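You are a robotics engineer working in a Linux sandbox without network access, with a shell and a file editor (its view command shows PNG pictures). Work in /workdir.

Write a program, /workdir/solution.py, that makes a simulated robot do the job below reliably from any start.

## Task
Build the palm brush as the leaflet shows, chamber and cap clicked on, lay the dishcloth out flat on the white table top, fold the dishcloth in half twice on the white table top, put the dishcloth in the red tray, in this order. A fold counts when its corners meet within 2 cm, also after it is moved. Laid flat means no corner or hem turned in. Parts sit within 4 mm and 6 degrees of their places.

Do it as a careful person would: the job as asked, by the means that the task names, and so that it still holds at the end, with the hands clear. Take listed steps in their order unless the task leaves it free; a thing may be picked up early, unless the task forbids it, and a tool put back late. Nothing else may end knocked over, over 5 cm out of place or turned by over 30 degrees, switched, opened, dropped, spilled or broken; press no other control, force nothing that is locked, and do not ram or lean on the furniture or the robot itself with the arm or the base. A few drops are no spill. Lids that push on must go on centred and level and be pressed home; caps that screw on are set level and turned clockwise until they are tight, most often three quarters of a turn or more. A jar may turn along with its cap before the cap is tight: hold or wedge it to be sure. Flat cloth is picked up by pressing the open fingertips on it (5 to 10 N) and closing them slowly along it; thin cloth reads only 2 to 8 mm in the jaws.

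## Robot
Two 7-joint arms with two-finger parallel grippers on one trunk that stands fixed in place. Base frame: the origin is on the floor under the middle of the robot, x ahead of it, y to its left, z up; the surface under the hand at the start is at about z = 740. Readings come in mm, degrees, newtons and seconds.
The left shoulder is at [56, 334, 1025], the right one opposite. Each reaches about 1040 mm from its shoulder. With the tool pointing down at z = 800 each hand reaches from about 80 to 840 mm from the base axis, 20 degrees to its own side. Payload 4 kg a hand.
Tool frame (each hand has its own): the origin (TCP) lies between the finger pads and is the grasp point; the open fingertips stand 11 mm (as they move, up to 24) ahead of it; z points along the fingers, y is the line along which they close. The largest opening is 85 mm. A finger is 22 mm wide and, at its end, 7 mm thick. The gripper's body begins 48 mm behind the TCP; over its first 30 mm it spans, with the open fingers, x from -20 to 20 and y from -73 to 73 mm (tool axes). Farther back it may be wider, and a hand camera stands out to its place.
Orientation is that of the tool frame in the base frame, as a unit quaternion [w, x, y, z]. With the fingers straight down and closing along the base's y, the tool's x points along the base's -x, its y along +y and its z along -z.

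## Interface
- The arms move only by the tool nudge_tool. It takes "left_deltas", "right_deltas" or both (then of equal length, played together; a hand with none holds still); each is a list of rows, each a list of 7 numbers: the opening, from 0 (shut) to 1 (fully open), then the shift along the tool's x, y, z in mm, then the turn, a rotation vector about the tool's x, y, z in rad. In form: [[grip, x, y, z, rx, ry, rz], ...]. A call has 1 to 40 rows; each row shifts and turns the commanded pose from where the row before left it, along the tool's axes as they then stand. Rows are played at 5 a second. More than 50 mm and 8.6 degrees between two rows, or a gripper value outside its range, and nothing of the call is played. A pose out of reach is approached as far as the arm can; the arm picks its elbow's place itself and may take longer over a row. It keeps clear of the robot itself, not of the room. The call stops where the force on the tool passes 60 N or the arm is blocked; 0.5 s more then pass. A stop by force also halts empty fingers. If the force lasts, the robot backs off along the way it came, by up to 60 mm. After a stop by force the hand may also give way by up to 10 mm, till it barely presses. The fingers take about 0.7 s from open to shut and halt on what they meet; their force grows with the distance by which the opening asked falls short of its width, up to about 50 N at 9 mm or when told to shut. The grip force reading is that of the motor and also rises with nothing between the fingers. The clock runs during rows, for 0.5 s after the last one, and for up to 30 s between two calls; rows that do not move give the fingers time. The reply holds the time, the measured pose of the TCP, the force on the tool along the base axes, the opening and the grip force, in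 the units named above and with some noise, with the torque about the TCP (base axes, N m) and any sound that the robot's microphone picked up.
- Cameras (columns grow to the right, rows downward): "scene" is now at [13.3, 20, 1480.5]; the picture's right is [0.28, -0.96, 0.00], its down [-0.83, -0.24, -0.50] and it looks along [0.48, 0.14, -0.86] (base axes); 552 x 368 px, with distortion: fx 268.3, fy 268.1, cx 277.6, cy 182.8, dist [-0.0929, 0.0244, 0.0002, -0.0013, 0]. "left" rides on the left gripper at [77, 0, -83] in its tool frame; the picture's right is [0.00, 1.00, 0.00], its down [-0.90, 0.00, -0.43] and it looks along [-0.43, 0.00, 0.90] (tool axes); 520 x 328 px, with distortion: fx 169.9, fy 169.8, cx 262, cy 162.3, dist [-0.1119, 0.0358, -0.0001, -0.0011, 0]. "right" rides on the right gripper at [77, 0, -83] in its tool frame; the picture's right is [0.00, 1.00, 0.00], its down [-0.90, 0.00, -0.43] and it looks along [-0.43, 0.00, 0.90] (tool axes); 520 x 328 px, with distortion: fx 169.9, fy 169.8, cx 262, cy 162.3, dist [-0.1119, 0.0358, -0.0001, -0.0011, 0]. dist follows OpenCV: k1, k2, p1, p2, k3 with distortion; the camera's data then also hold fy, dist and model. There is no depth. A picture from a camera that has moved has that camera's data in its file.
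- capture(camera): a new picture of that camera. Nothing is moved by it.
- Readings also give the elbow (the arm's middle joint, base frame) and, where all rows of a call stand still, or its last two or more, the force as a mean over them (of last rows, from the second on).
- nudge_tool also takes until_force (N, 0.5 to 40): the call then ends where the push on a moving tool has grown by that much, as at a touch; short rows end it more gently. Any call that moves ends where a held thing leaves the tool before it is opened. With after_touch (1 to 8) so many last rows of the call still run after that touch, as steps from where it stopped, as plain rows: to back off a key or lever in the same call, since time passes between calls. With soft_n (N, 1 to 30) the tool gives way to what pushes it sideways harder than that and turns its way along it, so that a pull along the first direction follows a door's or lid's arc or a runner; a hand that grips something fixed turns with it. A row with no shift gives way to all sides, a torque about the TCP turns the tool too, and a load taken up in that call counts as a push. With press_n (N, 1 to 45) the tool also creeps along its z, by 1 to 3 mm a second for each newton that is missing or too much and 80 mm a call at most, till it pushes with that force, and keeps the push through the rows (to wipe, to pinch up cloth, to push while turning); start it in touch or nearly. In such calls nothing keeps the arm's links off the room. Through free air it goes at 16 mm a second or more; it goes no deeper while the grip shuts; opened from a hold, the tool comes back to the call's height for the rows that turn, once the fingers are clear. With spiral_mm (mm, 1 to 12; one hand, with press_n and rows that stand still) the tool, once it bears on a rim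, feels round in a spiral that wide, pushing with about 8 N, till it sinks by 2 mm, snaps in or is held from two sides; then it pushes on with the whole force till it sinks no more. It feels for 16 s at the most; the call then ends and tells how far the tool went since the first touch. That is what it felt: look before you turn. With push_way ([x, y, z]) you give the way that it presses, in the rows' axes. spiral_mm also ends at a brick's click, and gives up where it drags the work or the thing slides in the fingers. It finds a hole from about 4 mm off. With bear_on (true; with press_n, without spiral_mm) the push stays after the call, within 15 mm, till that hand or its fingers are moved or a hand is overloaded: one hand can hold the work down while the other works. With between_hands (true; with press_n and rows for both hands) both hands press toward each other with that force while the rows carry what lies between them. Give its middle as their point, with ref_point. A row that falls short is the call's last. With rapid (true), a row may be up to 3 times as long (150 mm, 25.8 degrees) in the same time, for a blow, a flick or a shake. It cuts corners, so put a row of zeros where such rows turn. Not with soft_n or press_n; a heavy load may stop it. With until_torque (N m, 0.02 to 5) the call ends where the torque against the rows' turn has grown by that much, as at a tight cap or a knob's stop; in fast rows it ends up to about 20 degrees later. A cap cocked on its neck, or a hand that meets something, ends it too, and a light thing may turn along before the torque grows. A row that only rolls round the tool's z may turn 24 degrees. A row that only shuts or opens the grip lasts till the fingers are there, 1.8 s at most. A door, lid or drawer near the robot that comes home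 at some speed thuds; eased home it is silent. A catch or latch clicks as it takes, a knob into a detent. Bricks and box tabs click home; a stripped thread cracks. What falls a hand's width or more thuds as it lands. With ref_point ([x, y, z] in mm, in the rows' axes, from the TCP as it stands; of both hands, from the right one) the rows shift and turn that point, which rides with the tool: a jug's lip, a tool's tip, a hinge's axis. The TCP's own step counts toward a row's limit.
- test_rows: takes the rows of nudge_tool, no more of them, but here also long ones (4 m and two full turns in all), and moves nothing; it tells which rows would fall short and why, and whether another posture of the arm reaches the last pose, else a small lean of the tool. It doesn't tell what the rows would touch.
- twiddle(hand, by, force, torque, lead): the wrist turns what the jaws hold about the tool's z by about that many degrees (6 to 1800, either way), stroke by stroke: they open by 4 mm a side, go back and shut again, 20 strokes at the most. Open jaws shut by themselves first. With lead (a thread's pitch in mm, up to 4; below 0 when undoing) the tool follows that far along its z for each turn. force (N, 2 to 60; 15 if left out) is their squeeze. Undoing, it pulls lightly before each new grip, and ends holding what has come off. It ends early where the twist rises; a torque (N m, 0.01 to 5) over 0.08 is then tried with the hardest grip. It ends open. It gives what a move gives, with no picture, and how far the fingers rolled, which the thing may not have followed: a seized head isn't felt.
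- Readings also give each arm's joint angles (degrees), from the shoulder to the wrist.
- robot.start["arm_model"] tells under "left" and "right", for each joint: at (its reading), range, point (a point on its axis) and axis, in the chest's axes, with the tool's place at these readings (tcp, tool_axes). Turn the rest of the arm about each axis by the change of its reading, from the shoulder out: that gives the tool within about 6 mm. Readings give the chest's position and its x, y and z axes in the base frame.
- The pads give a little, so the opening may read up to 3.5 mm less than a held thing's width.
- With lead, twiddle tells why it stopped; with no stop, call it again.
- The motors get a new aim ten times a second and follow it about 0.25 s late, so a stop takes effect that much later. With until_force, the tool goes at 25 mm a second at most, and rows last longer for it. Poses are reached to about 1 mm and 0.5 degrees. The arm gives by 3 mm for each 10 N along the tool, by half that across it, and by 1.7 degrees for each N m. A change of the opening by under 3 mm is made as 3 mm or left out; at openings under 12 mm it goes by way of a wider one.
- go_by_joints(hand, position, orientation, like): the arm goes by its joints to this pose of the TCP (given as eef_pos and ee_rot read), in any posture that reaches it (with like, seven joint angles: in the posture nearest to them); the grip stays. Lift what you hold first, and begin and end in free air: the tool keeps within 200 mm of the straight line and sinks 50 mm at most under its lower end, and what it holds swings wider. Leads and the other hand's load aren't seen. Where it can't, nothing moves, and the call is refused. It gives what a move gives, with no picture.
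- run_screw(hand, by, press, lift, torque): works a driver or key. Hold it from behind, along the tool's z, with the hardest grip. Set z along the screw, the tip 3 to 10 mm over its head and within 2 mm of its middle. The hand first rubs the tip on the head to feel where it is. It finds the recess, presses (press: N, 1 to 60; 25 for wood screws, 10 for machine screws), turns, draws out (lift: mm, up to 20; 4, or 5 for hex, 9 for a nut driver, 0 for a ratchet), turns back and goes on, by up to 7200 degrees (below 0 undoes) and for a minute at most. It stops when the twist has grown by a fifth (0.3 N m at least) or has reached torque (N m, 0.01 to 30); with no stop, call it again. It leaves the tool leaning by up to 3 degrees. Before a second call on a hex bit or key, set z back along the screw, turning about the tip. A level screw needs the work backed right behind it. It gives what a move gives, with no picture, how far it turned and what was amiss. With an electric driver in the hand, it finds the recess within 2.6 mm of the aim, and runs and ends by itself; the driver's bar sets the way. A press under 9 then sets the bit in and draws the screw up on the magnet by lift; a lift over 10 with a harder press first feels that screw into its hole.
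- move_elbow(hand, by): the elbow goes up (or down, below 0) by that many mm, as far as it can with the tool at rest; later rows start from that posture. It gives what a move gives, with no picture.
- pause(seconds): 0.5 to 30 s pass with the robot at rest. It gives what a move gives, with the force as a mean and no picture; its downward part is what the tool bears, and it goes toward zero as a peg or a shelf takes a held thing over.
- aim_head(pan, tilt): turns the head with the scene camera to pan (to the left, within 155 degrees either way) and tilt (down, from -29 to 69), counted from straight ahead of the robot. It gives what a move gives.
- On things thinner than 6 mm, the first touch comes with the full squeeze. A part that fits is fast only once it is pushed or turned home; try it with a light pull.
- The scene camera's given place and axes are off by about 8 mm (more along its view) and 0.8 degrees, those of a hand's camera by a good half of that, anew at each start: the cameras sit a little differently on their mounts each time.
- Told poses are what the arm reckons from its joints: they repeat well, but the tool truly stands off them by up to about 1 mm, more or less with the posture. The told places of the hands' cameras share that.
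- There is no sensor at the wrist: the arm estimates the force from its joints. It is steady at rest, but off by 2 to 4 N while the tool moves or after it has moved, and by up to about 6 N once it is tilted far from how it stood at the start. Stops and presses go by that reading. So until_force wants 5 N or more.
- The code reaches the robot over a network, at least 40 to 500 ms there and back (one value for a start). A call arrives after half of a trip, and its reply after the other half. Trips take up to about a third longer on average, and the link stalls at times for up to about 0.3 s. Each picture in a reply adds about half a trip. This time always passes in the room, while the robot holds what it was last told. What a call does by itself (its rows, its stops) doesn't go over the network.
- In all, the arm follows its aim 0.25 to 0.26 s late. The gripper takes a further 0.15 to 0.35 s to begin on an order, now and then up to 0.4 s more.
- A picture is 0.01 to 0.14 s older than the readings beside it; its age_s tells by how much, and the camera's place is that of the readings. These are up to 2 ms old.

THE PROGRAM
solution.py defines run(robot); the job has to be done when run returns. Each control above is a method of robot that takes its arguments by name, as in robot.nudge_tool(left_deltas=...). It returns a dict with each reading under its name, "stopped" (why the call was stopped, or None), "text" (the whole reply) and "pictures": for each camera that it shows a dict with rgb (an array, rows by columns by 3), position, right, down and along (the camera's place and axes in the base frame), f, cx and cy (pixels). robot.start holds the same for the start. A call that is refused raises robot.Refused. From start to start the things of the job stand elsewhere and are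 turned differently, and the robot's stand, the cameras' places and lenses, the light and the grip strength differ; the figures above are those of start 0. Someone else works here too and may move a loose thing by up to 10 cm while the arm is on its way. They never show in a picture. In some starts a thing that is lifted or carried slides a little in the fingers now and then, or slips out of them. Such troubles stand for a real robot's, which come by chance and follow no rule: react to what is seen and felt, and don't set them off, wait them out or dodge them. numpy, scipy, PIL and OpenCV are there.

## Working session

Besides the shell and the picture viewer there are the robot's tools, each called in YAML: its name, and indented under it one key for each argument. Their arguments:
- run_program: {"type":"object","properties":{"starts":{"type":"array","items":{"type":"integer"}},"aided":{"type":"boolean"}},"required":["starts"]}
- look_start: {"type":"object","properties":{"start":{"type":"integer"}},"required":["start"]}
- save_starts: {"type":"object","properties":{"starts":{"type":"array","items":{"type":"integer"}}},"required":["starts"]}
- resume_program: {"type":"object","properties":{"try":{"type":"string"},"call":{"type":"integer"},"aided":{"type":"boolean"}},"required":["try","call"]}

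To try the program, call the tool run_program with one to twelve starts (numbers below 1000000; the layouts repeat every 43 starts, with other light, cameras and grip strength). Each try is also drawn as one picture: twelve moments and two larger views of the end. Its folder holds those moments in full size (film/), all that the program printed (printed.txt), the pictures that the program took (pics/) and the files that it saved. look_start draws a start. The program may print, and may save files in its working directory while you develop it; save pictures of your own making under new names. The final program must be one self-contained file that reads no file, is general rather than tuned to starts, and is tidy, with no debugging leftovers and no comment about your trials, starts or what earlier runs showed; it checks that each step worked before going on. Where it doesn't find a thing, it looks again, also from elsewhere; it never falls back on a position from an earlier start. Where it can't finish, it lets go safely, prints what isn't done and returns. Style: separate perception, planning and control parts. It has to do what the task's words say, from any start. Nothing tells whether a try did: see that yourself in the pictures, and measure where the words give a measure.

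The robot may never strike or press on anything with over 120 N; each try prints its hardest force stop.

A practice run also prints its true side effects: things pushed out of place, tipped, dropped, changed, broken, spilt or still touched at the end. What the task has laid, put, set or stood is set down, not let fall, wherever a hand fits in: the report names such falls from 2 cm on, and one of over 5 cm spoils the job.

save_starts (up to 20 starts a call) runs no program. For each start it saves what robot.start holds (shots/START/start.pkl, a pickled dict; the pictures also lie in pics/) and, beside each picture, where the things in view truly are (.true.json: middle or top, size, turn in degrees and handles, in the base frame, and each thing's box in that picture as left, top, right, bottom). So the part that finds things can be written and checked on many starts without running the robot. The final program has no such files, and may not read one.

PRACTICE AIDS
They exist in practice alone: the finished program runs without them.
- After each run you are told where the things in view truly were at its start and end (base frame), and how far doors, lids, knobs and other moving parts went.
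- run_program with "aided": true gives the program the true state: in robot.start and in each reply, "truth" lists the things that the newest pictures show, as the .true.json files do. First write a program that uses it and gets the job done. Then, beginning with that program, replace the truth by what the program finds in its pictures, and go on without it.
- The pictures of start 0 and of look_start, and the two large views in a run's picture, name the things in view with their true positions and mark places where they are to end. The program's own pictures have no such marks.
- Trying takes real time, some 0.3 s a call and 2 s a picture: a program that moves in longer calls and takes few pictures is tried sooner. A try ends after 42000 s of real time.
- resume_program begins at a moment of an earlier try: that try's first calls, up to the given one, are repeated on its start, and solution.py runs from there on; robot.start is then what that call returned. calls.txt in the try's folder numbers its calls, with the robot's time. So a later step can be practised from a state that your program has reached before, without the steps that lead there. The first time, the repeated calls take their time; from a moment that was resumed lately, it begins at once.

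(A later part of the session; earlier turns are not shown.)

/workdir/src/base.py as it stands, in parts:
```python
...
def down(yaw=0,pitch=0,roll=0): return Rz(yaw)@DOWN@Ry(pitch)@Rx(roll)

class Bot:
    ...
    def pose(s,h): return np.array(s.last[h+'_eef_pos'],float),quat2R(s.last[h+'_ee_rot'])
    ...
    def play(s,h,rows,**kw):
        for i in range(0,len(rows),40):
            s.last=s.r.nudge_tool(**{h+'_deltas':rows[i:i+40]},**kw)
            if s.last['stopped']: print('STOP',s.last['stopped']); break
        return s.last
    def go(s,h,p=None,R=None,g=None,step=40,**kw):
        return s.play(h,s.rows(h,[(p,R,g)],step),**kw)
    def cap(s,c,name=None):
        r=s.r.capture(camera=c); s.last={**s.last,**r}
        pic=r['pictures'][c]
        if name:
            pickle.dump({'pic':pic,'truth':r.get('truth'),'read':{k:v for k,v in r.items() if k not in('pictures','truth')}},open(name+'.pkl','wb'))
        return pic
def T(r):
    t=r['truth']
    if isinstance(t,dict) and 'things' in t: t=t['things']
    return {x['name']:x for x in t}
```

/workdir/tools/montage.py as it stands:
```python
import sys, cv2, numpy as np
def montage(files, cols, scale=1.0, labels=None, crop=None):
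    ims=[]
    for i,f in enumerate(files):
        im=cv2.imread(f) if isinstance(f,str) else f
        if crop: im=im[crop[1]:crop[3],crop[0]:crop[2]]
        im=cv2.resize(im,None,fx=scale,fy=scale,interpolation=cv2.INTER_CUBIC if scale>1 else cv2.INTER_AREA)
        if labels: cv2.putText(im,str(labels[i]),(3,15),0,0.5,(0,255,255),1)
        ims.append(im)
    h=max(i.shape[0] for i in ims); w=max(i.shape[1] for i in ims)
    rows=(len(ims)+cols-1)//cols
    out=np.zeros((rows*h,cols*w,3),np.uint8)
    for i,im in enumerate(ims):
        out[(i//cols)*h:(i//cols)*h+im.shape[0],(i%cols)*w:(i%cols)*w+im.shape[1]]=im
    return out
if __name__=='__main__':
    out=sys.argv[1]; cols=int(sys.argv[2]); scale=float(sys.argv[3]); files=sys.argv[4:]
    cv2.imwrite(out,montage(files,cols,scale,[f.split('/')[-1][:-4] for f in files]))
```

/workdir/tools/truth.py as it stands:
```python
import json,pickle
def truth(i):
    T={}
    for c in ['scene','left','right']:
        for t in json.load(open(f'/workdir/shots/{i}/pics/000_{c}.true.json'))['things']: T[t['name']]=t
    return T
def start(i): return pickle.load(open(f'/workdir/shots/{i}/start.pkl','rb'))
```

run_program:
  starts: [1]
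  aided: true

```text
start 1: the program ran to its end; ended at 157 s after 91 calls; force stops 0; side effects: none; picture: runs/005_start1/film.png
truly, at the start (base frame, mm): drip dish middle [559.0, -16.0, 756.0], turned -88.0 degrees; drain grid middle [545.0, 207.0, 748.0], turned 4.0 degrees; bristle head middle [620.0, 84.0, 758.0], turned 73.0 degrees; soap chamber middle [722.0, 43.0, 759.0], turned 9.0 degrees; push cap middle [693.0, -68.0, 750.0], turned 112.0 degrees; dishcloth middle [589.0, -221.0, 760.0], its own corners [[546.0, -189.0, 741.0], [561.0, -283.0, 741.0], [709.0, -300.0, 741.0], [679.0, -110.0, 745.0]], 33% lying open; white table top top [660.0, 150.0, 740.0], turned 90.0 degrees; set tray top [394.0, 91.0, 744.0], turned -92.0 degrees; sandal soap middle [505.0, 315.0, 749.0], turned -81.0 degrees; red tray middle [394.0, 91.0, 754.0], turned -92.0 degrees; rose soap middle [420.0, 315.0, 749.0], turned -95.0 degrees; sampler box right side middle [472.0, 414.0, 741.0], turned to -0.0 degrees (shut 90.0, open 0.0); sampler box right back ear middle [561.0, 414.0, 741.0], turned to 0.0 degrees (shut 90.0, open 0.0); sampler box right front ear middle [382.0, 414.0, 741.0], turned to -0.0 degrees (shut 90.0, open 0.0); sampler box right lid wing middle [648.0, 425.0, 741.0], turned to 0.0 degrees (shut 90.0, open 0.0)
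truly, at the end (base frame, mm): drip dish middle [559.0, -16.0, 756.0], turned -88.0 degrees; drain grid middle [545.0, 207.0, 748.0], turned 4.0 degrees; bristle head middle [619.0, 83.0, 758.0], turned 73.0 degrees; soap chamber middle [722.0, 43.0, 759.0], turned 9.0 degrees; push cap middle [694.0, -68.0, 750.0], turned 112.0 degrees; dishcloth middle [589.0, -221.0, 760.0], its own corners [[546.0, -189.0, 741.0], [561.0, -283.0, 741.0], [709.0, -300.0, 741.0], [679.0, -110.0, 745.0]], 33% lying open; white table top top [660.0, 150.0, 740.0], turned 90.0 degrees; set tray top [394.0, 91.0, 744.0], turned -92.0 degrees; sandal soap middle [505.0, 315.0, 749.0], turned -81.0 degrees; rose soap middle [420.0, 315.0, 749.0], turned -95.0 degrees; red tray middle [394.0, 91.0, 754.0], turned -92.0 degrees; sampler box right back ear middle [561.0, 414.0, 741.0], turned to 0.0 degrees (shut 90.0, open 0.0); sampler box right side middle [472.0, 414.0, 741.0], turned to -0.0 degrees (shut 90.0, open 0.0); sampler box right lid wing middle [648.0, 425.0, 741.0], turned to 0.0 degrees (shut 90.0, open 0.0); sampler box right front ear middle [382.0, 414.0, 741.0], turned to -0.0 degrees (shut 90.0, open 0.0); sampler box back wall middle [561.0, 520.0, 741.0], turned to -0.0 degrees (shut 90.0, open 0.0)
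truly, parts that move: sampler box right side turns from 90 (shut) to 0 (open) degrees: -0 at the start, -0 to -0 on the way, -0 at the end; sampler box right back ear turns from 90 (shut) to 0 (open) degrees: 0 at the start, 0 to 0 on the way, 0 at the end; sampler box right front ear turns from 90 (shut) to 0 (open) degrees: -0 at the start, -0 to -0 on the way, -0 at the end; sampler box right lid wing turns from 90 (shut) to 0 (open) degrees: 0 at the start, 0 to 0 on the way, 0 at the end; sampler box front wall turns from 90 (shut) to 0 (open) degrees: -0 at the start, -0 to -0 on the way, -0 at the end; sampler box back wall turns from 90 (shut) to 0 (open) degrees: -0 at the start, -0 to -0 on the way, -0 at the end
ol got"]
   46.1 [419.5, -250.3, 764.1] F [-1.2, -1.2, 0.7] w 13.3 0.0 None []
STOP stopped in row 6 (right hand): the force on the tool changed by as much as was asked; the commanded pose now lies on the row's line, as far along as the tool got
touch 0 51.3 [420.2, -251.1, 763.7] F [-2.8, 0.1, 2.1] w 0.0 36.1 stopped in row 6 (right hand): the force on the tool changed by as much as was asked; the commanded pose now lies on the row's line, as far along as the tool got ["stopped in row 6 (right hand): the force on the tool changed by as much as was asked; the commanded pose now lies on the row's line, as far along as the tool got"]
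   52.8 [420.0, -250.2, 763.8] F [-2.0, -1.4, 0.4] w 0.0 36.3 None []
hover 62.1 [692.4, -67.6, 859.7] F [-2.6, -2.2, 0.6] w 55.9 0.1 None []
grip push cap 66.1 [692.7, -68.3, 766.8] F [-2.7, -0.4, -0.3] w 33.7 37.6 None []
 73.8 [496.4, 236.6, 969.6] F [0.0, 0.8, 1.8] w 85.1 0.1 None ['left hand out of reach, approached as far as the arm can: row 4 (row 4: joint 6, 7 at its end (1 is at the shoulder); short by 33.0 mm and 8.0 degrees)']
hover 88.2 [679.6, 34.5, 868.6] F [-1.5, -0.8, -0.7] w 68.1 0.0 None ['right hand out of reach, approached as far as the arm can: row 5 (row 5: joint 7 at its end (1 is at the shoulder); short by 6.0 mm and 0.0 degrees)']
grip soap chamber 92.8 [680.6, 35.2, 864.2] F [0.4, -1.8, -0.5] w 40.0 0.0 None []
 99.2 [495.7, 228.1, 965.9] F [0.4, 1.0, 0.2] w 85.1 0.2 None ['left hand out of reach, approached as far as the arm can: row 1 (row 1: joint 6, 7 at its end (1 is at the shoulder); short by 22.0 mm and 5.0 degrees)']
hover 112.5 [620.2, 82.6, 860.1] F [-2.2, -2.5, 1.7] w 75.8 0.0 None []
grip bristle head 116.6 [620.9, 84.3, 779.9] F [-1.7, 0.0, 0.9] w 54.0 38.0 None []
 123.6 [495.0, 220.6, 963.9] F [0.1, -0.3, 1.1] w 85.1 0.2 None ['left hand out of reach, approached as far as the arm can: row 1 (row 1: joint 6, 7 at its end (1 is at the shoulder); short by 21.0 mm and 5.0 degrees)']
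hover 138.2 [545.7, 198.0, 862.9] F [-8.5, -10.2, 1.2] w 76.2 0.1 None ['right hand out of reach, approached as far as the arm can: row 6 (row 6: the arm would meet the other arm; short by 11.0 mm and 0.0 degrees)']
grip drain grid 141.3 [546.2, 198.5, 861.6] F [-6.0, -11.0, 4.0] w 47.7 0.0 None []
 148.1 [494.0, 213.3, 960.9] F [0.8, 0.5, 0.5] w 85.1 0.0 None ['left hand out of reach, approached as far as the arm can: row 1 (row 1: joint 6, 7 at its end (1 is at the shoulder); short by 20.0 mm and 5.0 degrees)']
```

```bash
cd /workdir; grep -v STOP runs/005_start1/printed.txt | cut -c1-100 | head -16; d=runs/005_start1/pics; ls $d | grep png | tr '\n' ' '; cat runs/005_start1/calls.txt | head -30 | tr '\n' ';'; python3 -c "
import sys; sys.path.insert(0,'tools')
from truth import *
for i in range(0,50,3):
    s=start(i); print(i,s['left_eef_pos'],s['right_eef_pos'],s['left_ee_rot'],s['right_ee_rot'],s['left_joint angles'],s['right_joint angles'],s['chest position'])
"
```

```text
touch 1 10.1 [420.6, -250.1, 750.7] F [-1.8, -0.8, 2.6] w 85.1 0.4 stopped in row 11 (right hand): t
   11.6 [420.9, -250.3, 750.7] F [-1.2, -0.9, 2.1] w 85.1 0.3 None []
touch 0.8 17.3 [420.1, -250.1, 756.4] F [-2.7, -1.7, 1.8] w 68.5 0.7 stopped in row 8 (right hand): 
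   18.8 [420.1, -250.1, 756.4] F [-2.9, -1.6, 1.6] w 68.5 0.1 None []
touch 0.65 24.3 [420.3, -250.4, 759.8] F [-0.8, -0.5, 2.7] w 55.1 0.1 stopped in row 7 (right hand):
   25.8 [420.3, -250.3, 759.8] F [-1.0, -0.3, 2.3] w 55.1 0.1 None []
touch 0.5 31.0 [420.4, -249.9, 762.1] F [-0.7, -0.3, 1.8] w 42.2 0.1 stopped in row 6 (right hand): 
   32.6 [420.5, -249.9, 762.1] F [-0.6, -0.1, 1.4] w 42.5 0.1 None []
touch 0.35 37.9 [419.0, -250.4, 763.5] F [-1.6, -1.3, 2.0] w 30.3 0.0 stopped in row 6 (right hand):
   39.4 [419.2, -250.5, 763.5] F [-1.5, -1.4, 1.3] w 30.3 0.0 None []
touch 0.15 44.6 [419.3, -250.3, 764.1] F [-1.4, -1.1, 1.1] w 13.3 0.0 stopped in row 6 (right hand):
   46.1 [419.5, -250.3, 764.1] F [-1.2, -1.2, 0.7] w 13.3 0.0 None []
touch 0 51.3 [420.2, -251.1, 763.7] F [-2.8, 0.1, 2.1] w 0.0 36.1 stopped in row 6 (right hand): the
   52.8 [420.0, -250.2, 763.8] F [-2.0, -1.4, 0.4] w 0.0 36.3 None []
hover 62.1 [692.4, -67.6, 859.7] F [-2.6, -2.2, 0.6] w 55.9 0.1 None []
grip push cap 66.1 [692.7, -68.3, 766.8] F [-2.7, -0.4, -0.3] w 33.7 37.6 None []
000_left.png 000_right.png 000_scene.png 048_right.png 052_left.png 068_right.png 072_left.png 087_right.png 090_left.png 105_right.png 108_left.png 1 3.1 s nudge_tool;2 5.7 s nudge_tool;3 6.9 s nudge_tool;4 10.1 s nudge_tool;5 11.6 s pause;6 12.9 s nudge_tool;7 14.6 s nudge_tool;8 17.3 s nudge_tool;9 18.8 s pause;10 20.2 s nudge_tool;11 21.9 s nudge_tool;12 24.3 s nudge_tool;13 25.8 s pause;14 27.0 s nudge_tool;15 28.8 s nudge_tool;16 31.0 s nudge_tool;17 32.6 s pause;18 33.8 s nudge_tool;19 35.6 s nudge_tool;20 37.9 s nudge_tool;21 39.4 s pause;22 40.6 s nudge_tool;23 42.4 s nudge_tool;24 44.6 s nudge_tool;25 46.1 s pause;26 47.5 s nudge_tool;27 49.2 s nudge_tool;28 51.3 s nudge_tool;29 52.8 s pause;30 54.1 s nudge_tool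;0 [455.8, 295.8, 1050.8] [450.8, -90.6, 1032.2] [0.0, 0.0, 1.0, 0.0] [0.0, 0.0, 1.0, 0.0] [-42.1, 27.3, -71.6, 89.7, 26.1, 81.9, 148.7] [12.3, 24.1, -29.0, 81.7, 11.7, 77.2, 138.2] [0.0, -0.1, 1024.9]
3 [524.0, 144.4, 988.0] [488.0, -239.9, 1057.7] [0.0, -0.001, 1.0, 0.0] [0.001, 0.0, 1.0, 0.0] [2.4, 32.4, -32.8, 78.6, 17.6, 74.1, 144.0] [-27.9, 31.1, -66.7, 81.6, 28.4, 85.5, 142.1] [-0.0, 0.0, 1024.7]
6 [465.2, 280.4, 1066.4] [521.5, -151.1, 1038.2] [0.0, 0.0, 1.0, 0.0] [0.0, -0.001, 1.0, 0.002] [-34.2, 23.8, -61.3, 85.5, 20.9, 83.0, 152.5] [-1.9, 31.4, -40.2, 72.9, 19.6, 82.5, 143.5] [-0.1, -0.1, 1024.8]
9 [496.5, 219.6, 1003.0] [502.9, -205.8, 1031.6] [0.0, 0.001, 1.0, 0.0] [0.001, 0.0, 1.0, 0.001] [-10.1, 25.7, -36.4, 87.0, 15.7, 72.4, 151.8] [-19.9, 33.4, -61.2, 80.9, 29.1, 82.4, 139.1] [0.0, 0.1, 1025.0]
12 [420.6, 185.4, 1089.9] [527.3, -129.7, 1025.8] [0.0, -0.001, 1.0, 0.0] [0.0, -0.001, 1.0, 0.001] [-8.1, 13.9, -38.6, 85.7, 8.6, 83.4, 149.3] [1.5, 33.5, -39.2, 71.6, 20.5, 81.7, 141.3] [0.0, 0.2, 1024.7]
15 [417.9, 192.8, 1090.6] [514.3, -175.3, 1036.1] [0.0, 0.001, 1.0, 0.0] [0.0, 0.0, 1.0, 0.0] [-25.5, 19.8, -64.9, 86.0, 18.0, 85.5, 140.6] [-7.6, 30.6, -45.1, 76.3, 21.4, 81.6, 143.6] [-0.2, -0.1, 1024.8]
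18 [485.3, 244.3, 1044.4] [491.1, -232.9, 1040.0] [0.0, 0.0, 1.0, 0.0] [0.0, -0.002, 1.0, -0.001] [-5.9, 19.6, -24.4, 84.8, 8.2, 77.3, 161.0] [-22.5, 28.4, -56.1, 83.3, 23.6, 80.7, 146.0] [-0.1, -0.1, 1024.8]
21 [471.7, 269.4, 1031.4] [493.7, -227.2, 1000.9] [0.0, -0.001, 1.0, 0.001] [0.001, 0.0, 1.0, 0.0] [-31.1, 26.2, -59.4, 89.2, 22.9, 77.9, 149.4] [-22.4, 31.7, -57.6, 87.8, 27.3, 75.6, 141.9] [0.0, -0.0, 1024.7]
24 [435.6, 146.3, 1061.1] [483.9, -248.4, 1007.6] [0.0, 0.0, 1.0, 0.0] [0.001, 0.0, 1.0, 0.0] [-3.6, 19.9, -42.0, 84.8, 13.3, 80.4, 141.1] [-30.7, 34.2, -68.5, 89.6, 32.3, 78.4, 138.9] [-0.1, -0.0, 1024.6]
27 [470.4, 271.8, 1061.9] [421.4, -182.8, 1092.6] [0.0, -0.001, 1.0, 0.001] [0.0, -0.002, 1.0, 0.001] [-30.9, 23.9, -58.2, 85.1, 20.4, 82.3, 152.1] [-14.0, 15.9, -48.0, 84.8, 11.7, 84.5, 146.2] [-0.0, -0.1, 1024.8]
30 [417.7, 191.5, 1092.0] [441.0, -130.5, 1045.1] [0.0, 0.0, 1.0, 0.0] [0.001, 0.0, 1.0, 0.002] [3.9, 11.0, -21.2, 86.5, 4.0, 83.2, 154.8] [1.8, 21.0, -36.8, 85.3, 12.6, 77.7, 140.6] [0.3, 0.1, 1024.9]
33 [510.7, 283.2, 1069.4] [519.3, -160.4, 1040.4] [0.0, -0.002, 1.0, 0.0] [0.001, -0.001, 1.0, 0.0] [-27.9, 29.3, -57.2, 76.7, 24.4, 86.7, 152.7] [-3.5, 30.8, -41.3, 73.8, 19.9, 82.4, 143.9] [0.0, 0.1, 1024.7]
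36 [506.5, 196.8, 1053.1] [514.3, -175.8, 1028.9] [0.0, 0.0, 1.0, -0.001] [0.001, 0.0, 1.0, 0.0] [-7.0, 26.2, -37.9, 76.9, 15.9, 82.1, 149.9] [-8.9, 31.5, -47.2, 77.4, 22.9, 80.8, 142.3] [0.1, -0.1, 1024.7]
39 [521.1, 348.4, 984.2] [517.5, -165.4, 1032.0] [0.0, 0.0, 1.0, 0.0] [0.0, 0.0, 1.0, 0.0] [-42.9, 48.1, -81.5, 86.4, 47.6, 86.1, 141.3] [-6.4, 31.8, -45.5, 75.6, 22.4, 81.6, 142.1] [0.0, 0.0, 1024.7]
42 [435.8, 147.2, 1084.1] [496.0, -222.5, 1012.0] [0.0, -0.001, 1.0, 0.0] [0.0, 0.0, 1.0, 0.0] [-4.1, 19.4, -42.9, 81.3, 13.1, 84.3, 141.5] [-20.3, 30.4, -54.7, 85.7, 25.1, 76.9, 143.5] [0.0, 0.1, 1024.9]
45 [473.1, 267.4, 1060.6] [509.9, -187.8, 1013.7] [0.0, 0.0, 1.0, 0.001] [0.0, 0.0, 1.0, 0.0] [-30.1, 24.5, -58.3, 84.8, 20.9, 82.3, 151.3] [-13.0, 32.4, -51.5, 81.0, 25.3, 78.6, 140.9] [0.1, 0.1, 1024.8]
48 [498.4, 339.2, 1051.3] [521.8, -150.1, 1017.4] [0.001, -0.001, 1.0, 0.0] [0.0, -0.001, 1.0, 0.002] [-42.3, 34.1, -71.8, 82.2, 32.3, 86.5, 151.7] [-2.2, 32.3, -40.5, 75.7, 20.5, 79.2, 142.5] [0.0, -0.1, 1024.9]
```

View /workdir/runs/005_start1/film.png

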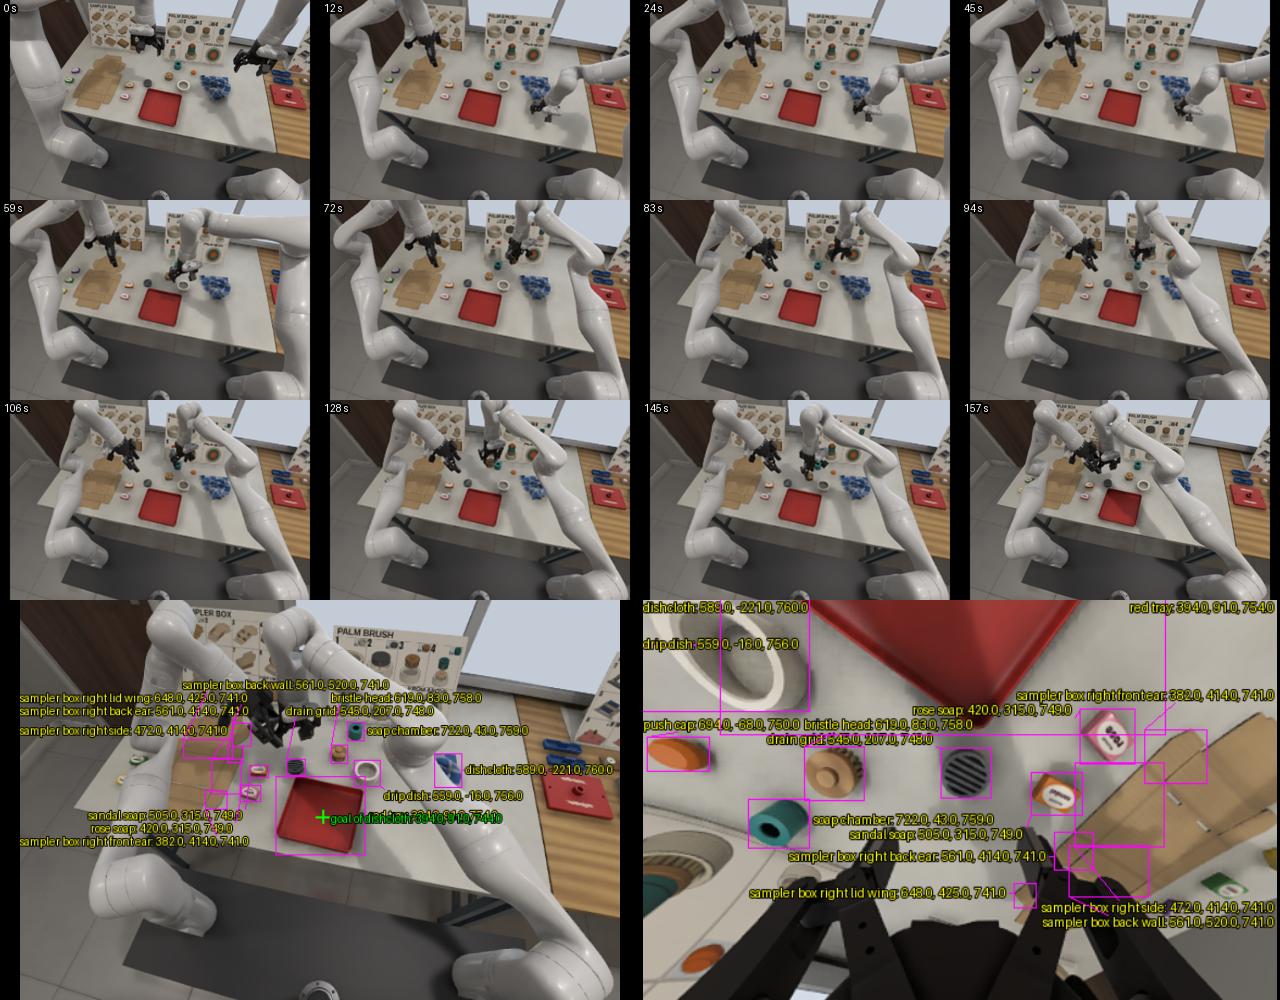

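```bash
cd /workdir; d=runs/005_start1/pics; python3 tools/montage.py v/a.png 2 1.5 $d/048_right.png $d/052_left.png $d/087_right.png $d/090_left.png; ls -l --time-style=full-iso runs/005_start1/solution.py runs/005_start1/film.png solution.py runs/005_start1/*.pkl
```

```text
-rw-r--r-- 1 agent agent 1444144 1970-01-01 00:00:00.000000000 +0000 runs/005_start1/film.png
-rw-r--r-- 1 agent agent  514943 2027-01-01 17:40:43.183658344 +0000 runs/005_start1/held_bristle_head.pkl
-rw-r--r-- 1 agent agent  514943 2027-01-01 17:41:09.054979853 +0000 runs/005_start1/held_drain_grid.pkl
-rw-r--r-- 1 agent agent  514853 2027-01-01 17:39:52.666691605 +0000 runs/005_start1/held_push_cap.pkl
-rw-r--r-- 1 agent agent  514943 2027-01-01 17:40:20.170100447 +0000 runs/005_start1/held_soap_chamber.pkl
-rw-r--r-- 1 agent agent  514943 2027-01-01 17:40:47.465136960 +0000 runs/005_start1/side_bristle_head.pkl
-rw-r--r-- 1 agent agent  514943 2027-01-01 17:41:12.109322517 +0000 runs/005_start1/side_drain_grid.pkl
-rw-r--r-- 1 agent agent  514943 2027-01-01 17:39:58.616329661 +0000 runs/005_start1/side_push_cap.pkl
-rw-r--r-- 1 agent agent  514943 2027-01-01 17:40:23.115657498 +0000 runs/005_start1/side_soap_chamber.pkl
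-rw-r--r-- 1 agent agent    3898 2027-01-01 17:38:48.266543013 +0000 runs/005_start1/solution.py
-rw-r--r-- 1 agent agent    3898 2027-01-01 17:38:27.851961131 +0000 solution.py
```

View /workdir/v/a.png

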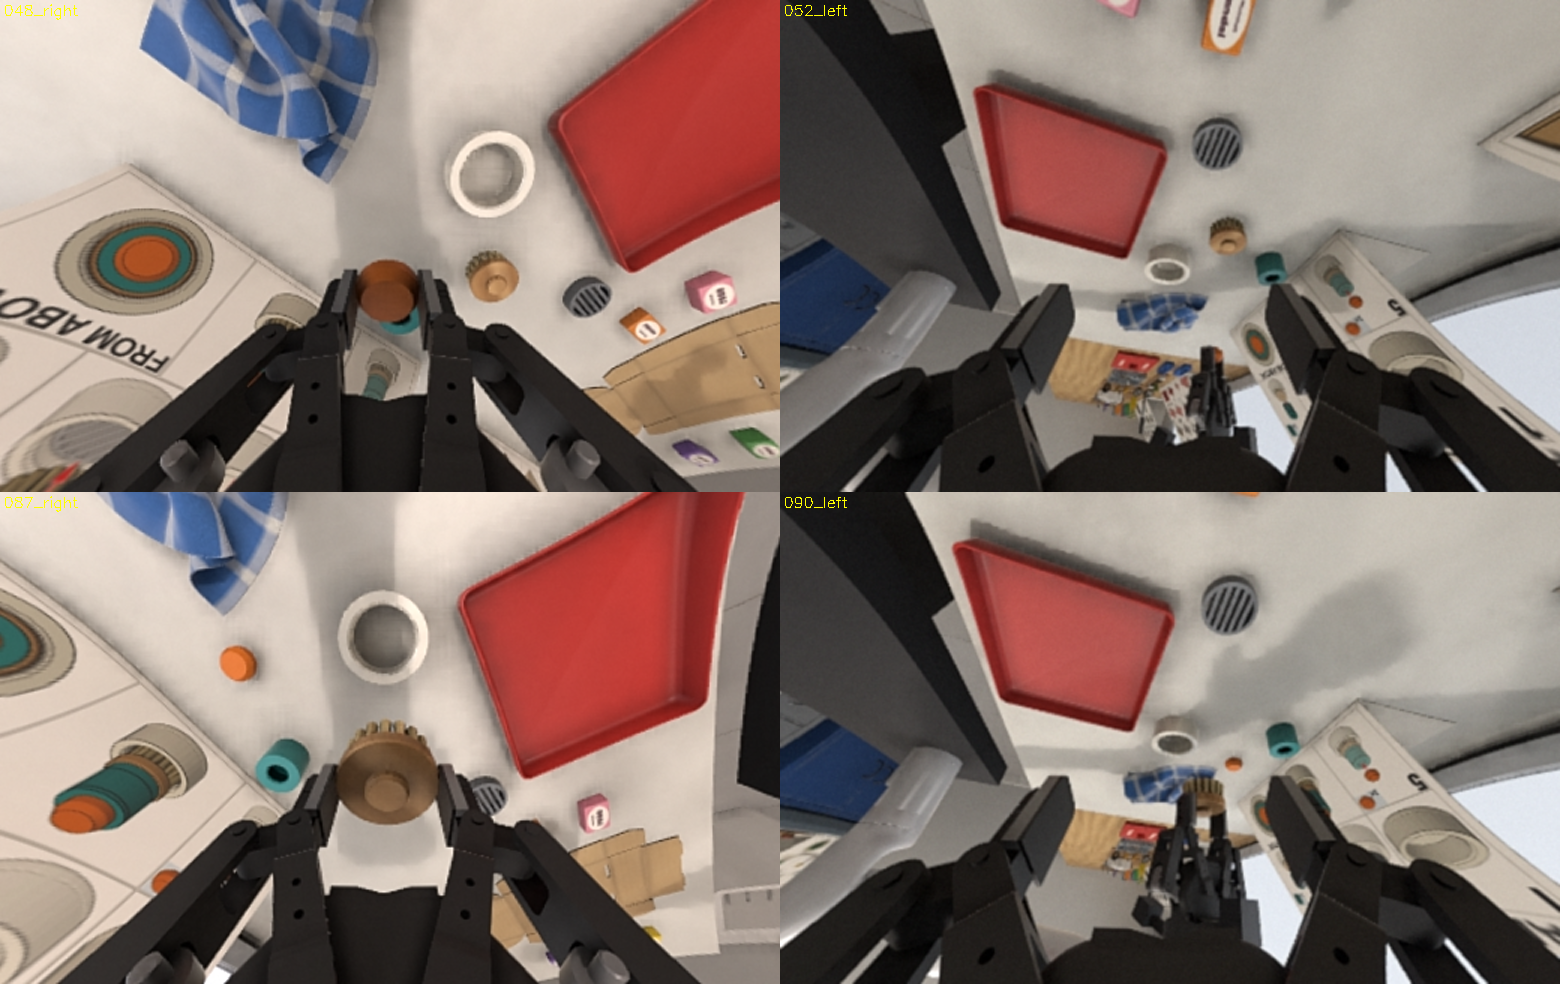

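```bash
cd /workdir; cat >> src/base.py <<'EOF'
def st(b,h,tag=''):
    l=b.last; print(tag,l['time'],l[h+'_eef_pos'],'F',l[h+'_wrist_force'],'w',l[h+'_grip_width'],l[h+'_grasp_force'],[x[:220] for x in l['text'].split('\n') if not x.startswith(('left_','right_','time','chest','head','right joints','left joints'))])
def reach(w): return math.sqrt(57.15**2-(w/2-5.8)**2)-33.05
EOF
sed -i "s/print('STOP',s.last\['stopped'\]); break/break/" src/base.py
cat > src/exp3.py <<'EOF'
def tr(b,n):
    t=T(b.last).get(n); print('   truth',n,t and (t['centre'],t['tilt'],t['foot_top_z']))
def run(robot):
    b=Bot(robot)
    t=T(robot.start)
    h='left'
    b.go('right',[450,-350,1000],down())
    d=np.array(t['drip dish']['centre'])
    R=down(-20)
    for n,w,tip in [('drain grid',55,749),('bristle head',54,758),('soap chamber',48,762),('push cap',34,750)]:
        c=t[n]['centre']; z=tip+reach(w)
        b.go(h,[c[0],c[1],900],R,min(1,(w+22)/85))
        b.go(h,[c[0],c[1],z+40],R)
        b.go(h,[c[0],c[1],z],R)
        b.go(h,None,None,(w-8)/85); st(b,h,'grip '+n)
        e=np.array(b.last[h+'_eef_pos'])-c; tr(b,n)
        b.go(h,[c[0],c[1],900],R)
        b.go(h,[d[0],d[1],900],R)
        b.cap(h,'held_'+n.replace(' ','_'))
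        top={'drain grid':773,'bristle head':773,'soap chamber':805,'push cap':835}[n]
        b.go(h,[d[0],d[1],z-740+top+8],R); b.cap(h); st(b,h,'over'); tr(b,n)
        b.go(h,[d[0],d[1],z-740+top-35],R,step=2,until_force=6); st(b,h,'touch'); tr(b,n)
        b.cap(h)
        if n in('soap chamber','push cap'):
            for f in (8,16,24,32,40):
                b.play(h,[[b.grip[h],0,0,0,0,0,0]]*8,press_n=f); st(b,h,f'press {f}'); tr(b,n)
        b.go(h,None,None,(w+12)/85); st(b,h,'open'); tr(b,n)
        p=b.pose(h)[0]
        b.go(h,p+[0,0,50],R); b.cap(h); tr(b,n); tr(b,'drip dish')
        b.go(h,[d[0],d[1],900],R)
    b.go(h,[d[0]-70,d[1],900],down(-20,-25),1); b.cap(h)
EOF
cat src/base.py src/exp3.py > solution.py
```

```text
(no output)
```

run_program:
  starts: [19]
  aided: true

```text
start 19: the program ran to its end; ended at 94 s after 73 calls; force stops 0; side effects: none; picture: runs/006_start19/film.png
truly, at the start (base frame, mm): drip dish middle [604.0, -54.0, 756.0], turned 121.0 degrees; drain grid middle [650.0, 207.0, 748.0], turned -12.0 degrees; bristle head middle [572.0, 323.0, 758.0], turned -74.0 degrees; soap chamber middle [539.0, 141.0, 759.0], turned -14.0 degrees; push cap middle [634.0, 118.0, 750.0], turned -48.0 degrees; dishcloth middle [570.0, -272.0, 759.0], its own corners [[499.0, -212.0, 741.0], [533.0, -331.0, 741.0], [695.0, -354.0, 741.0], [594.0, -142.0, 741.0]], 37% lying open; white table top top [610.0, 150.0, 740.0], turned 90.0 degrees; set tray top [351.0, 129.0, 744.0], turned -88.0 degrees; sandal soap middle [455.0, 315.0, 749.0], turned -81.0 degrees; rose soap middle [370.0, 315.0, 749.0], turned -95.0 degrees; red tray middle [351.0, 129.0, 754.0], turned -88.0 degrees; sampler box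 right back ear middle [511.0, 414.0, 741.0], turned to 0.0 degrees (shut 90.0, open 0.0); sampler box right side middle [422.0, 414.0, 741.0], turned to -0.0 degrees (shut 90.0, open 0.0); sampler box right lid wing middle [598.0, 425.0, 741.0], turned to 0.0 degrees (shut 90.0, open 0.0); sampler box right front ear middle [332.0, 414.0, 741.0], turned to -0.0 degrees (shut 90.0, open 0.0); sampler box back wall middle [511.0, 520.0, 741.0], turned to -0.0 degrees (shut 90.0, open 0.0)
truly, at the end (base frame, mm): drip dish middle [606.0, -55.0, 756.0], turned 121.0 degrees; drain grid middle [606.0, -56.0, 756.0], turned -10.0 degrees; bristle head middle [608.0, -56.0, 782.0], turned -73.0 degrees; soap chamber middle [608.0, -56.0, 812.0], turned -5.0 degrees; push cap middle [608.0, -56.0, 835.0], turned -49.0 degrees; dishcloth middle [570.0, -272.0, 759.0], its own corners [[499.0, -212.0, 741.0], [533.0, -331.0, 741.0], [695.0, -354.0, 741.0], [594.0, -142.0, 741.0]], 37% lying open; white table top top [610.0, 150.0, 740.0], turned 90.0 degrees; set tray top [351.0, 129.0, 744.0], turned -88.0 degrees; red tray middle [351.0, 129.0, 754.0], turned -88.0 degrees; brush leaflet middle [893.0, 7.0, 873.0], turned -95.0 degrees; sandal soap middle [455.0, 315.0, 749.0], turned -81.0 degrees; rose soap middle [370.0, 315.0, 749.0], turned -95.0 degrees; sweeper cover middle [580.0, -680.0, 757.0], turned -90.0 degrees
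truly, parts that move: sampler box right back ear turns from 90 (shut) to 0 (open) degrees: 0 at the start, 0 to 0 on the way, 0 at the end; sampler box right side turns from 90 (shut) to 0 (open) degrees: -0 at the start, -0 to -0 on the way, -0 at the end; sampler box right lid wing turns from 90 (shut) to 0 (open) degrees: 0 at the start, 0 to 0 on the way, 0 at the end; sampler box right front ear turns from 90 (shut) to 0 (open) degrees: -0 at the start, -0 to -0 on the way, -0 at the end; sampler box back wall turns from 90 (shut) to 0 (open) degrees: -0 at the start, -0 to -0 on the way, -0 at the end; sampler box lid flap turns from 90 (shut) to 0 (open) degrees: 0 at the start, 0 to 0 on the way, 0 at the end; sampler box lid turns from 90 (shut) to 0 (open) degrees: -0 at the start, -0 to -0 on the way, -0 at the end
ool got"]
   truth soap chamber ([605.0, -55.0, 813.0], 0, [794.0, 832.0])
press 8 52.7 [604.5, -55.0, 837.7] F [-0.9, 1.7, 7.9] w 47.6 44.8 []
   truth soap chamber ([606.0, -55.0, 813.0], 0, [794.0, 832.0])
press 16 54.9 [604.7, -55.0, 837.6] F [-1.9, 4.4, 16.9] w 47.6 45.1 []
   truth soap chamber ([606.0, -55.0, 813.0], 0, [794.0, 832.0])
press 24 57.2 [605.2, -55.5, 837.1] F [-3.7, 6.3, 24.1] w 47.6 45.1 []
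   truth soap chamber ([606.0, -55.0, 813.0], 1, [794.0, 832.0])
press 32 59.3 [606.9, -56.5, 827.3] F [0.0, 3.3, 28.6] w 46.2 40.5 ['heard: snap']
   truth soap chamber ([606.0, -56.0, 812.0], 0, [793.0, 831.0])
press 40 61.6 [607.9, -57.0, 822.2] F [-3.9, 5.5, 40.6] w 46.2 39.8 []
   truth soap chamber ([607.0, -56.0, 812.0], 0, [793.0, 831.0])
open 63.6 [607.9, -56.8, 822.3] F [1.1, -0.7, 0.8] w 60.5 0.1 []
   truth soap chamber ([607.0, -56.0, 812.0], 0, [793.0, 831.0])
   truth soap chamber ([607.0, -56.0, 812.0], 0, [793.0, 831.0])
   truth drip dish ([604.0, -54.0, 756.0], 0, [740.0, 773.0])
grip push cap 71.1 [633.2, 118.0, 773.4] F [0.6, 0.3, 0.2] w 33.7 44.7 []
   truth push cap ([634.0, 118.0, 750.0], 0, [740.0, 760.0])
over 75.0 [603.8, -53.9, 876.6] F [1.2, 1.5, -2.4] w 33.7 44.8 ['taken']
   truth push cap ([605.0, -54.0, 853.0], 0, [843.0, 863.0])
touch 78.0 [604.4, -54.2, 859.8] F [1.6, 0.1, 1.9] w 33.7 44.3 ["stopped in row 12 (left hand): the force on the tool changed by as much as was asked; the commanded pose now lies on the row's line, as far along as the tool got"]
   truth push cap ([606.0, -54.0, 836.0], 0, [826.0, 846.0])
press 8 80.2 [604.8, -54.5, 859.6] F [0.3, 1.3, 7.9] w 33.7 44.7 []
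   truth push cap ([606.0, -55.0, 836.0], 0, [826.0, 846.0])
press 16 82.4 [604.8, -54.6, 859.4] F [-0.1, 1.8, 14.9] w 33.7 44.8 []
   truth push cap ([606.0, -55.0, 836.0], 0, [826.0, 846.0])
press 24 84.5 [605.0, -55.0, 858.3] F [-1.4, 4.3, 22.8] w 33.7 44.5 ['heard: snap']
   truth push cap ([607.0, -55.0, 835.0], 0, [825.0, 845.0])
press 32 86.7 [606.0, -55.4, 858.3] F [-2.7, 4.9, 31.6] w 33.7 44.6 []
   truth push cap ([608.0, -56.0, 835.0], 1, [825.0, 845.0])
press 40 89.0 [607.1, -56.3, 857.7] F [-4.9, 7.2, 40.4] w 33.7 45.6 []
   truth push cap ([609.0, -57.0, 835.0], 1, [825.0, 845.0])
open 91.0 [607.2, -56.2, 858.1] F [-0.1, 1.4, 0.1] w 45.9 0.1 []
   truth push cap ([608.0, -56.0, 835.0], 0, [825.0, 845.0])
   truth push cap ([608.0, -56.0, 835.0], 0, [825.0, 845.0])
   truth drip dish ([606.0, -55.0, 756.0], 0, [740.0, 773.0])
```

```bash
cd /workdir; head -32 runs/006_start19/printed.txt | cut -c1-150; d=runs/006_start19/pics; python3 tools/montage.py v/a.png 4 0.9 $(ls $d/*left.png | tail -n +2)
```

```text
grip drain grid 8.3 [649.7, 206.9, 769.2] F [3.0, 1.1, 0.4] w 54.4 44.8 []
   truth drain grid ([650.0, 207.0, 748.0], 0, [740.0, 756.0])
over 13.1 [603.7, -53.6, 809.6] F [3.5, 1.0, -2.1] w 54.4 44.7 ['taken']
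   truth drain grid ([604.0, -53.0, 788.0], 0, [780.0, 797.0])
touch 16.2 [604.2, -54.1, 793.8] F [1.1, 0.4, -1.0] w 54.4 44.3 ["stopped in row 12 (left hand): the force on the tool changed by as much as was asked
   truth drain grid ([605.0, -54.0, 773.0], 0, [764.0, 781.0])
open 17.2 [603.2, -54.4, 793.7] F [2.1, 0.6, 0.5] w 67.3 0.0 []
   truth drain grid ([604.0, -54.0, 756.0], 0, [748.0, 764.0])
   truth drain grid ([604.0, -54.0, 756.0], 0, [748.0, 764.0])
   truth drip dish ([604.0, -54.0, 756.0], 0, [740.0, 773.0])
grip bristle head 26.2 [572.4, 322.6, 778.2] F [1.5, 1.4, -1.6] w 53.0 36.1 []
   truth bristle head ([572.0, 323.0, 758.0], 0, [740.0, 776.0])
over 31.3 [603.8, -54.2, 820.8] F [1.8, 0.8, 1.0] w 53.0 36.0 ['taken']
   truth bristle head ([604.0, -54.0, 801.0], 0, [783.0, 819.0])
touch 34.6 [603.9, -54.7, 802.3] F [2.2, 2.8, 0.4] w 53.0 35.2 ["stopped in row 13 (left hand): the force on the tool changed by as much as was asked;
   truth bristle head ([604.0, -54.0, 782.0], 0, [764.0, 800.0])
open 35.8 [604.0, -54.7, 802.2] F [2.4, 2.7, -0.2] w 66.0 0.0 []
   truth bristle head ([604.0, -54.0, 782.0], 0, [764.0, 800.0])
   truth bristle head ([604.0, -54.0, 782.0], 0, [764.0, 800.0])
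   truth drip dish ([604.0, -54.0, 756.0], 0, [740.0, 773.0])
grip soap chamber 43.2 [538.3, 141.0, 783.3] F [1.5, 0.9, 0.1] w 47.6 45.0 []
   truth soap chamber ([539.0, 141.0, 759.0], 0, [740.0, 778.0])
over 47.4 [604.2, -54.0, 856.8] F [0.3, 1.1, -1.3] w 47.6 44.5 ['taken']
   truth soap chamber ([605.0, -54.0, 833.0], 0, [814.0, 852.0])
touch 50.5 [604.3, -54.8, 837.9] F [0.1, 1.5, 0.5] w 47.6 44.9 ["stopped in row 13 (left hand): the force on the tool changed by as much as was asked;
   truth soap chamber ([605.0, -55.0, 813.0], 0, [794.0, 832.0])
press 8 52.7 [604.5, -55.0, 837.7] F [-0.9, 1.7, 7.9] w 47.6 44.8 []
   truth soap chamber ([606.0, -55.0, 813.0], 0, [794.0, 832.0])
press 16 54.9 [604.7, -55.0, 837.6] F [-1.9, 4.4, 16.9] w 47.6 45.1 []
   truth soap chamber ([606.0, -55.0, 813.0], 0, [794.0, 832.0])
press 24 57.2 [605.2, -55.5, 837.1] F [-3.7, 6.3, 24.1] w 47.6 45.1 []
   truth soap chamber ([606.0, -55.0, 813.0], 1, [794.0, 832.0])
```

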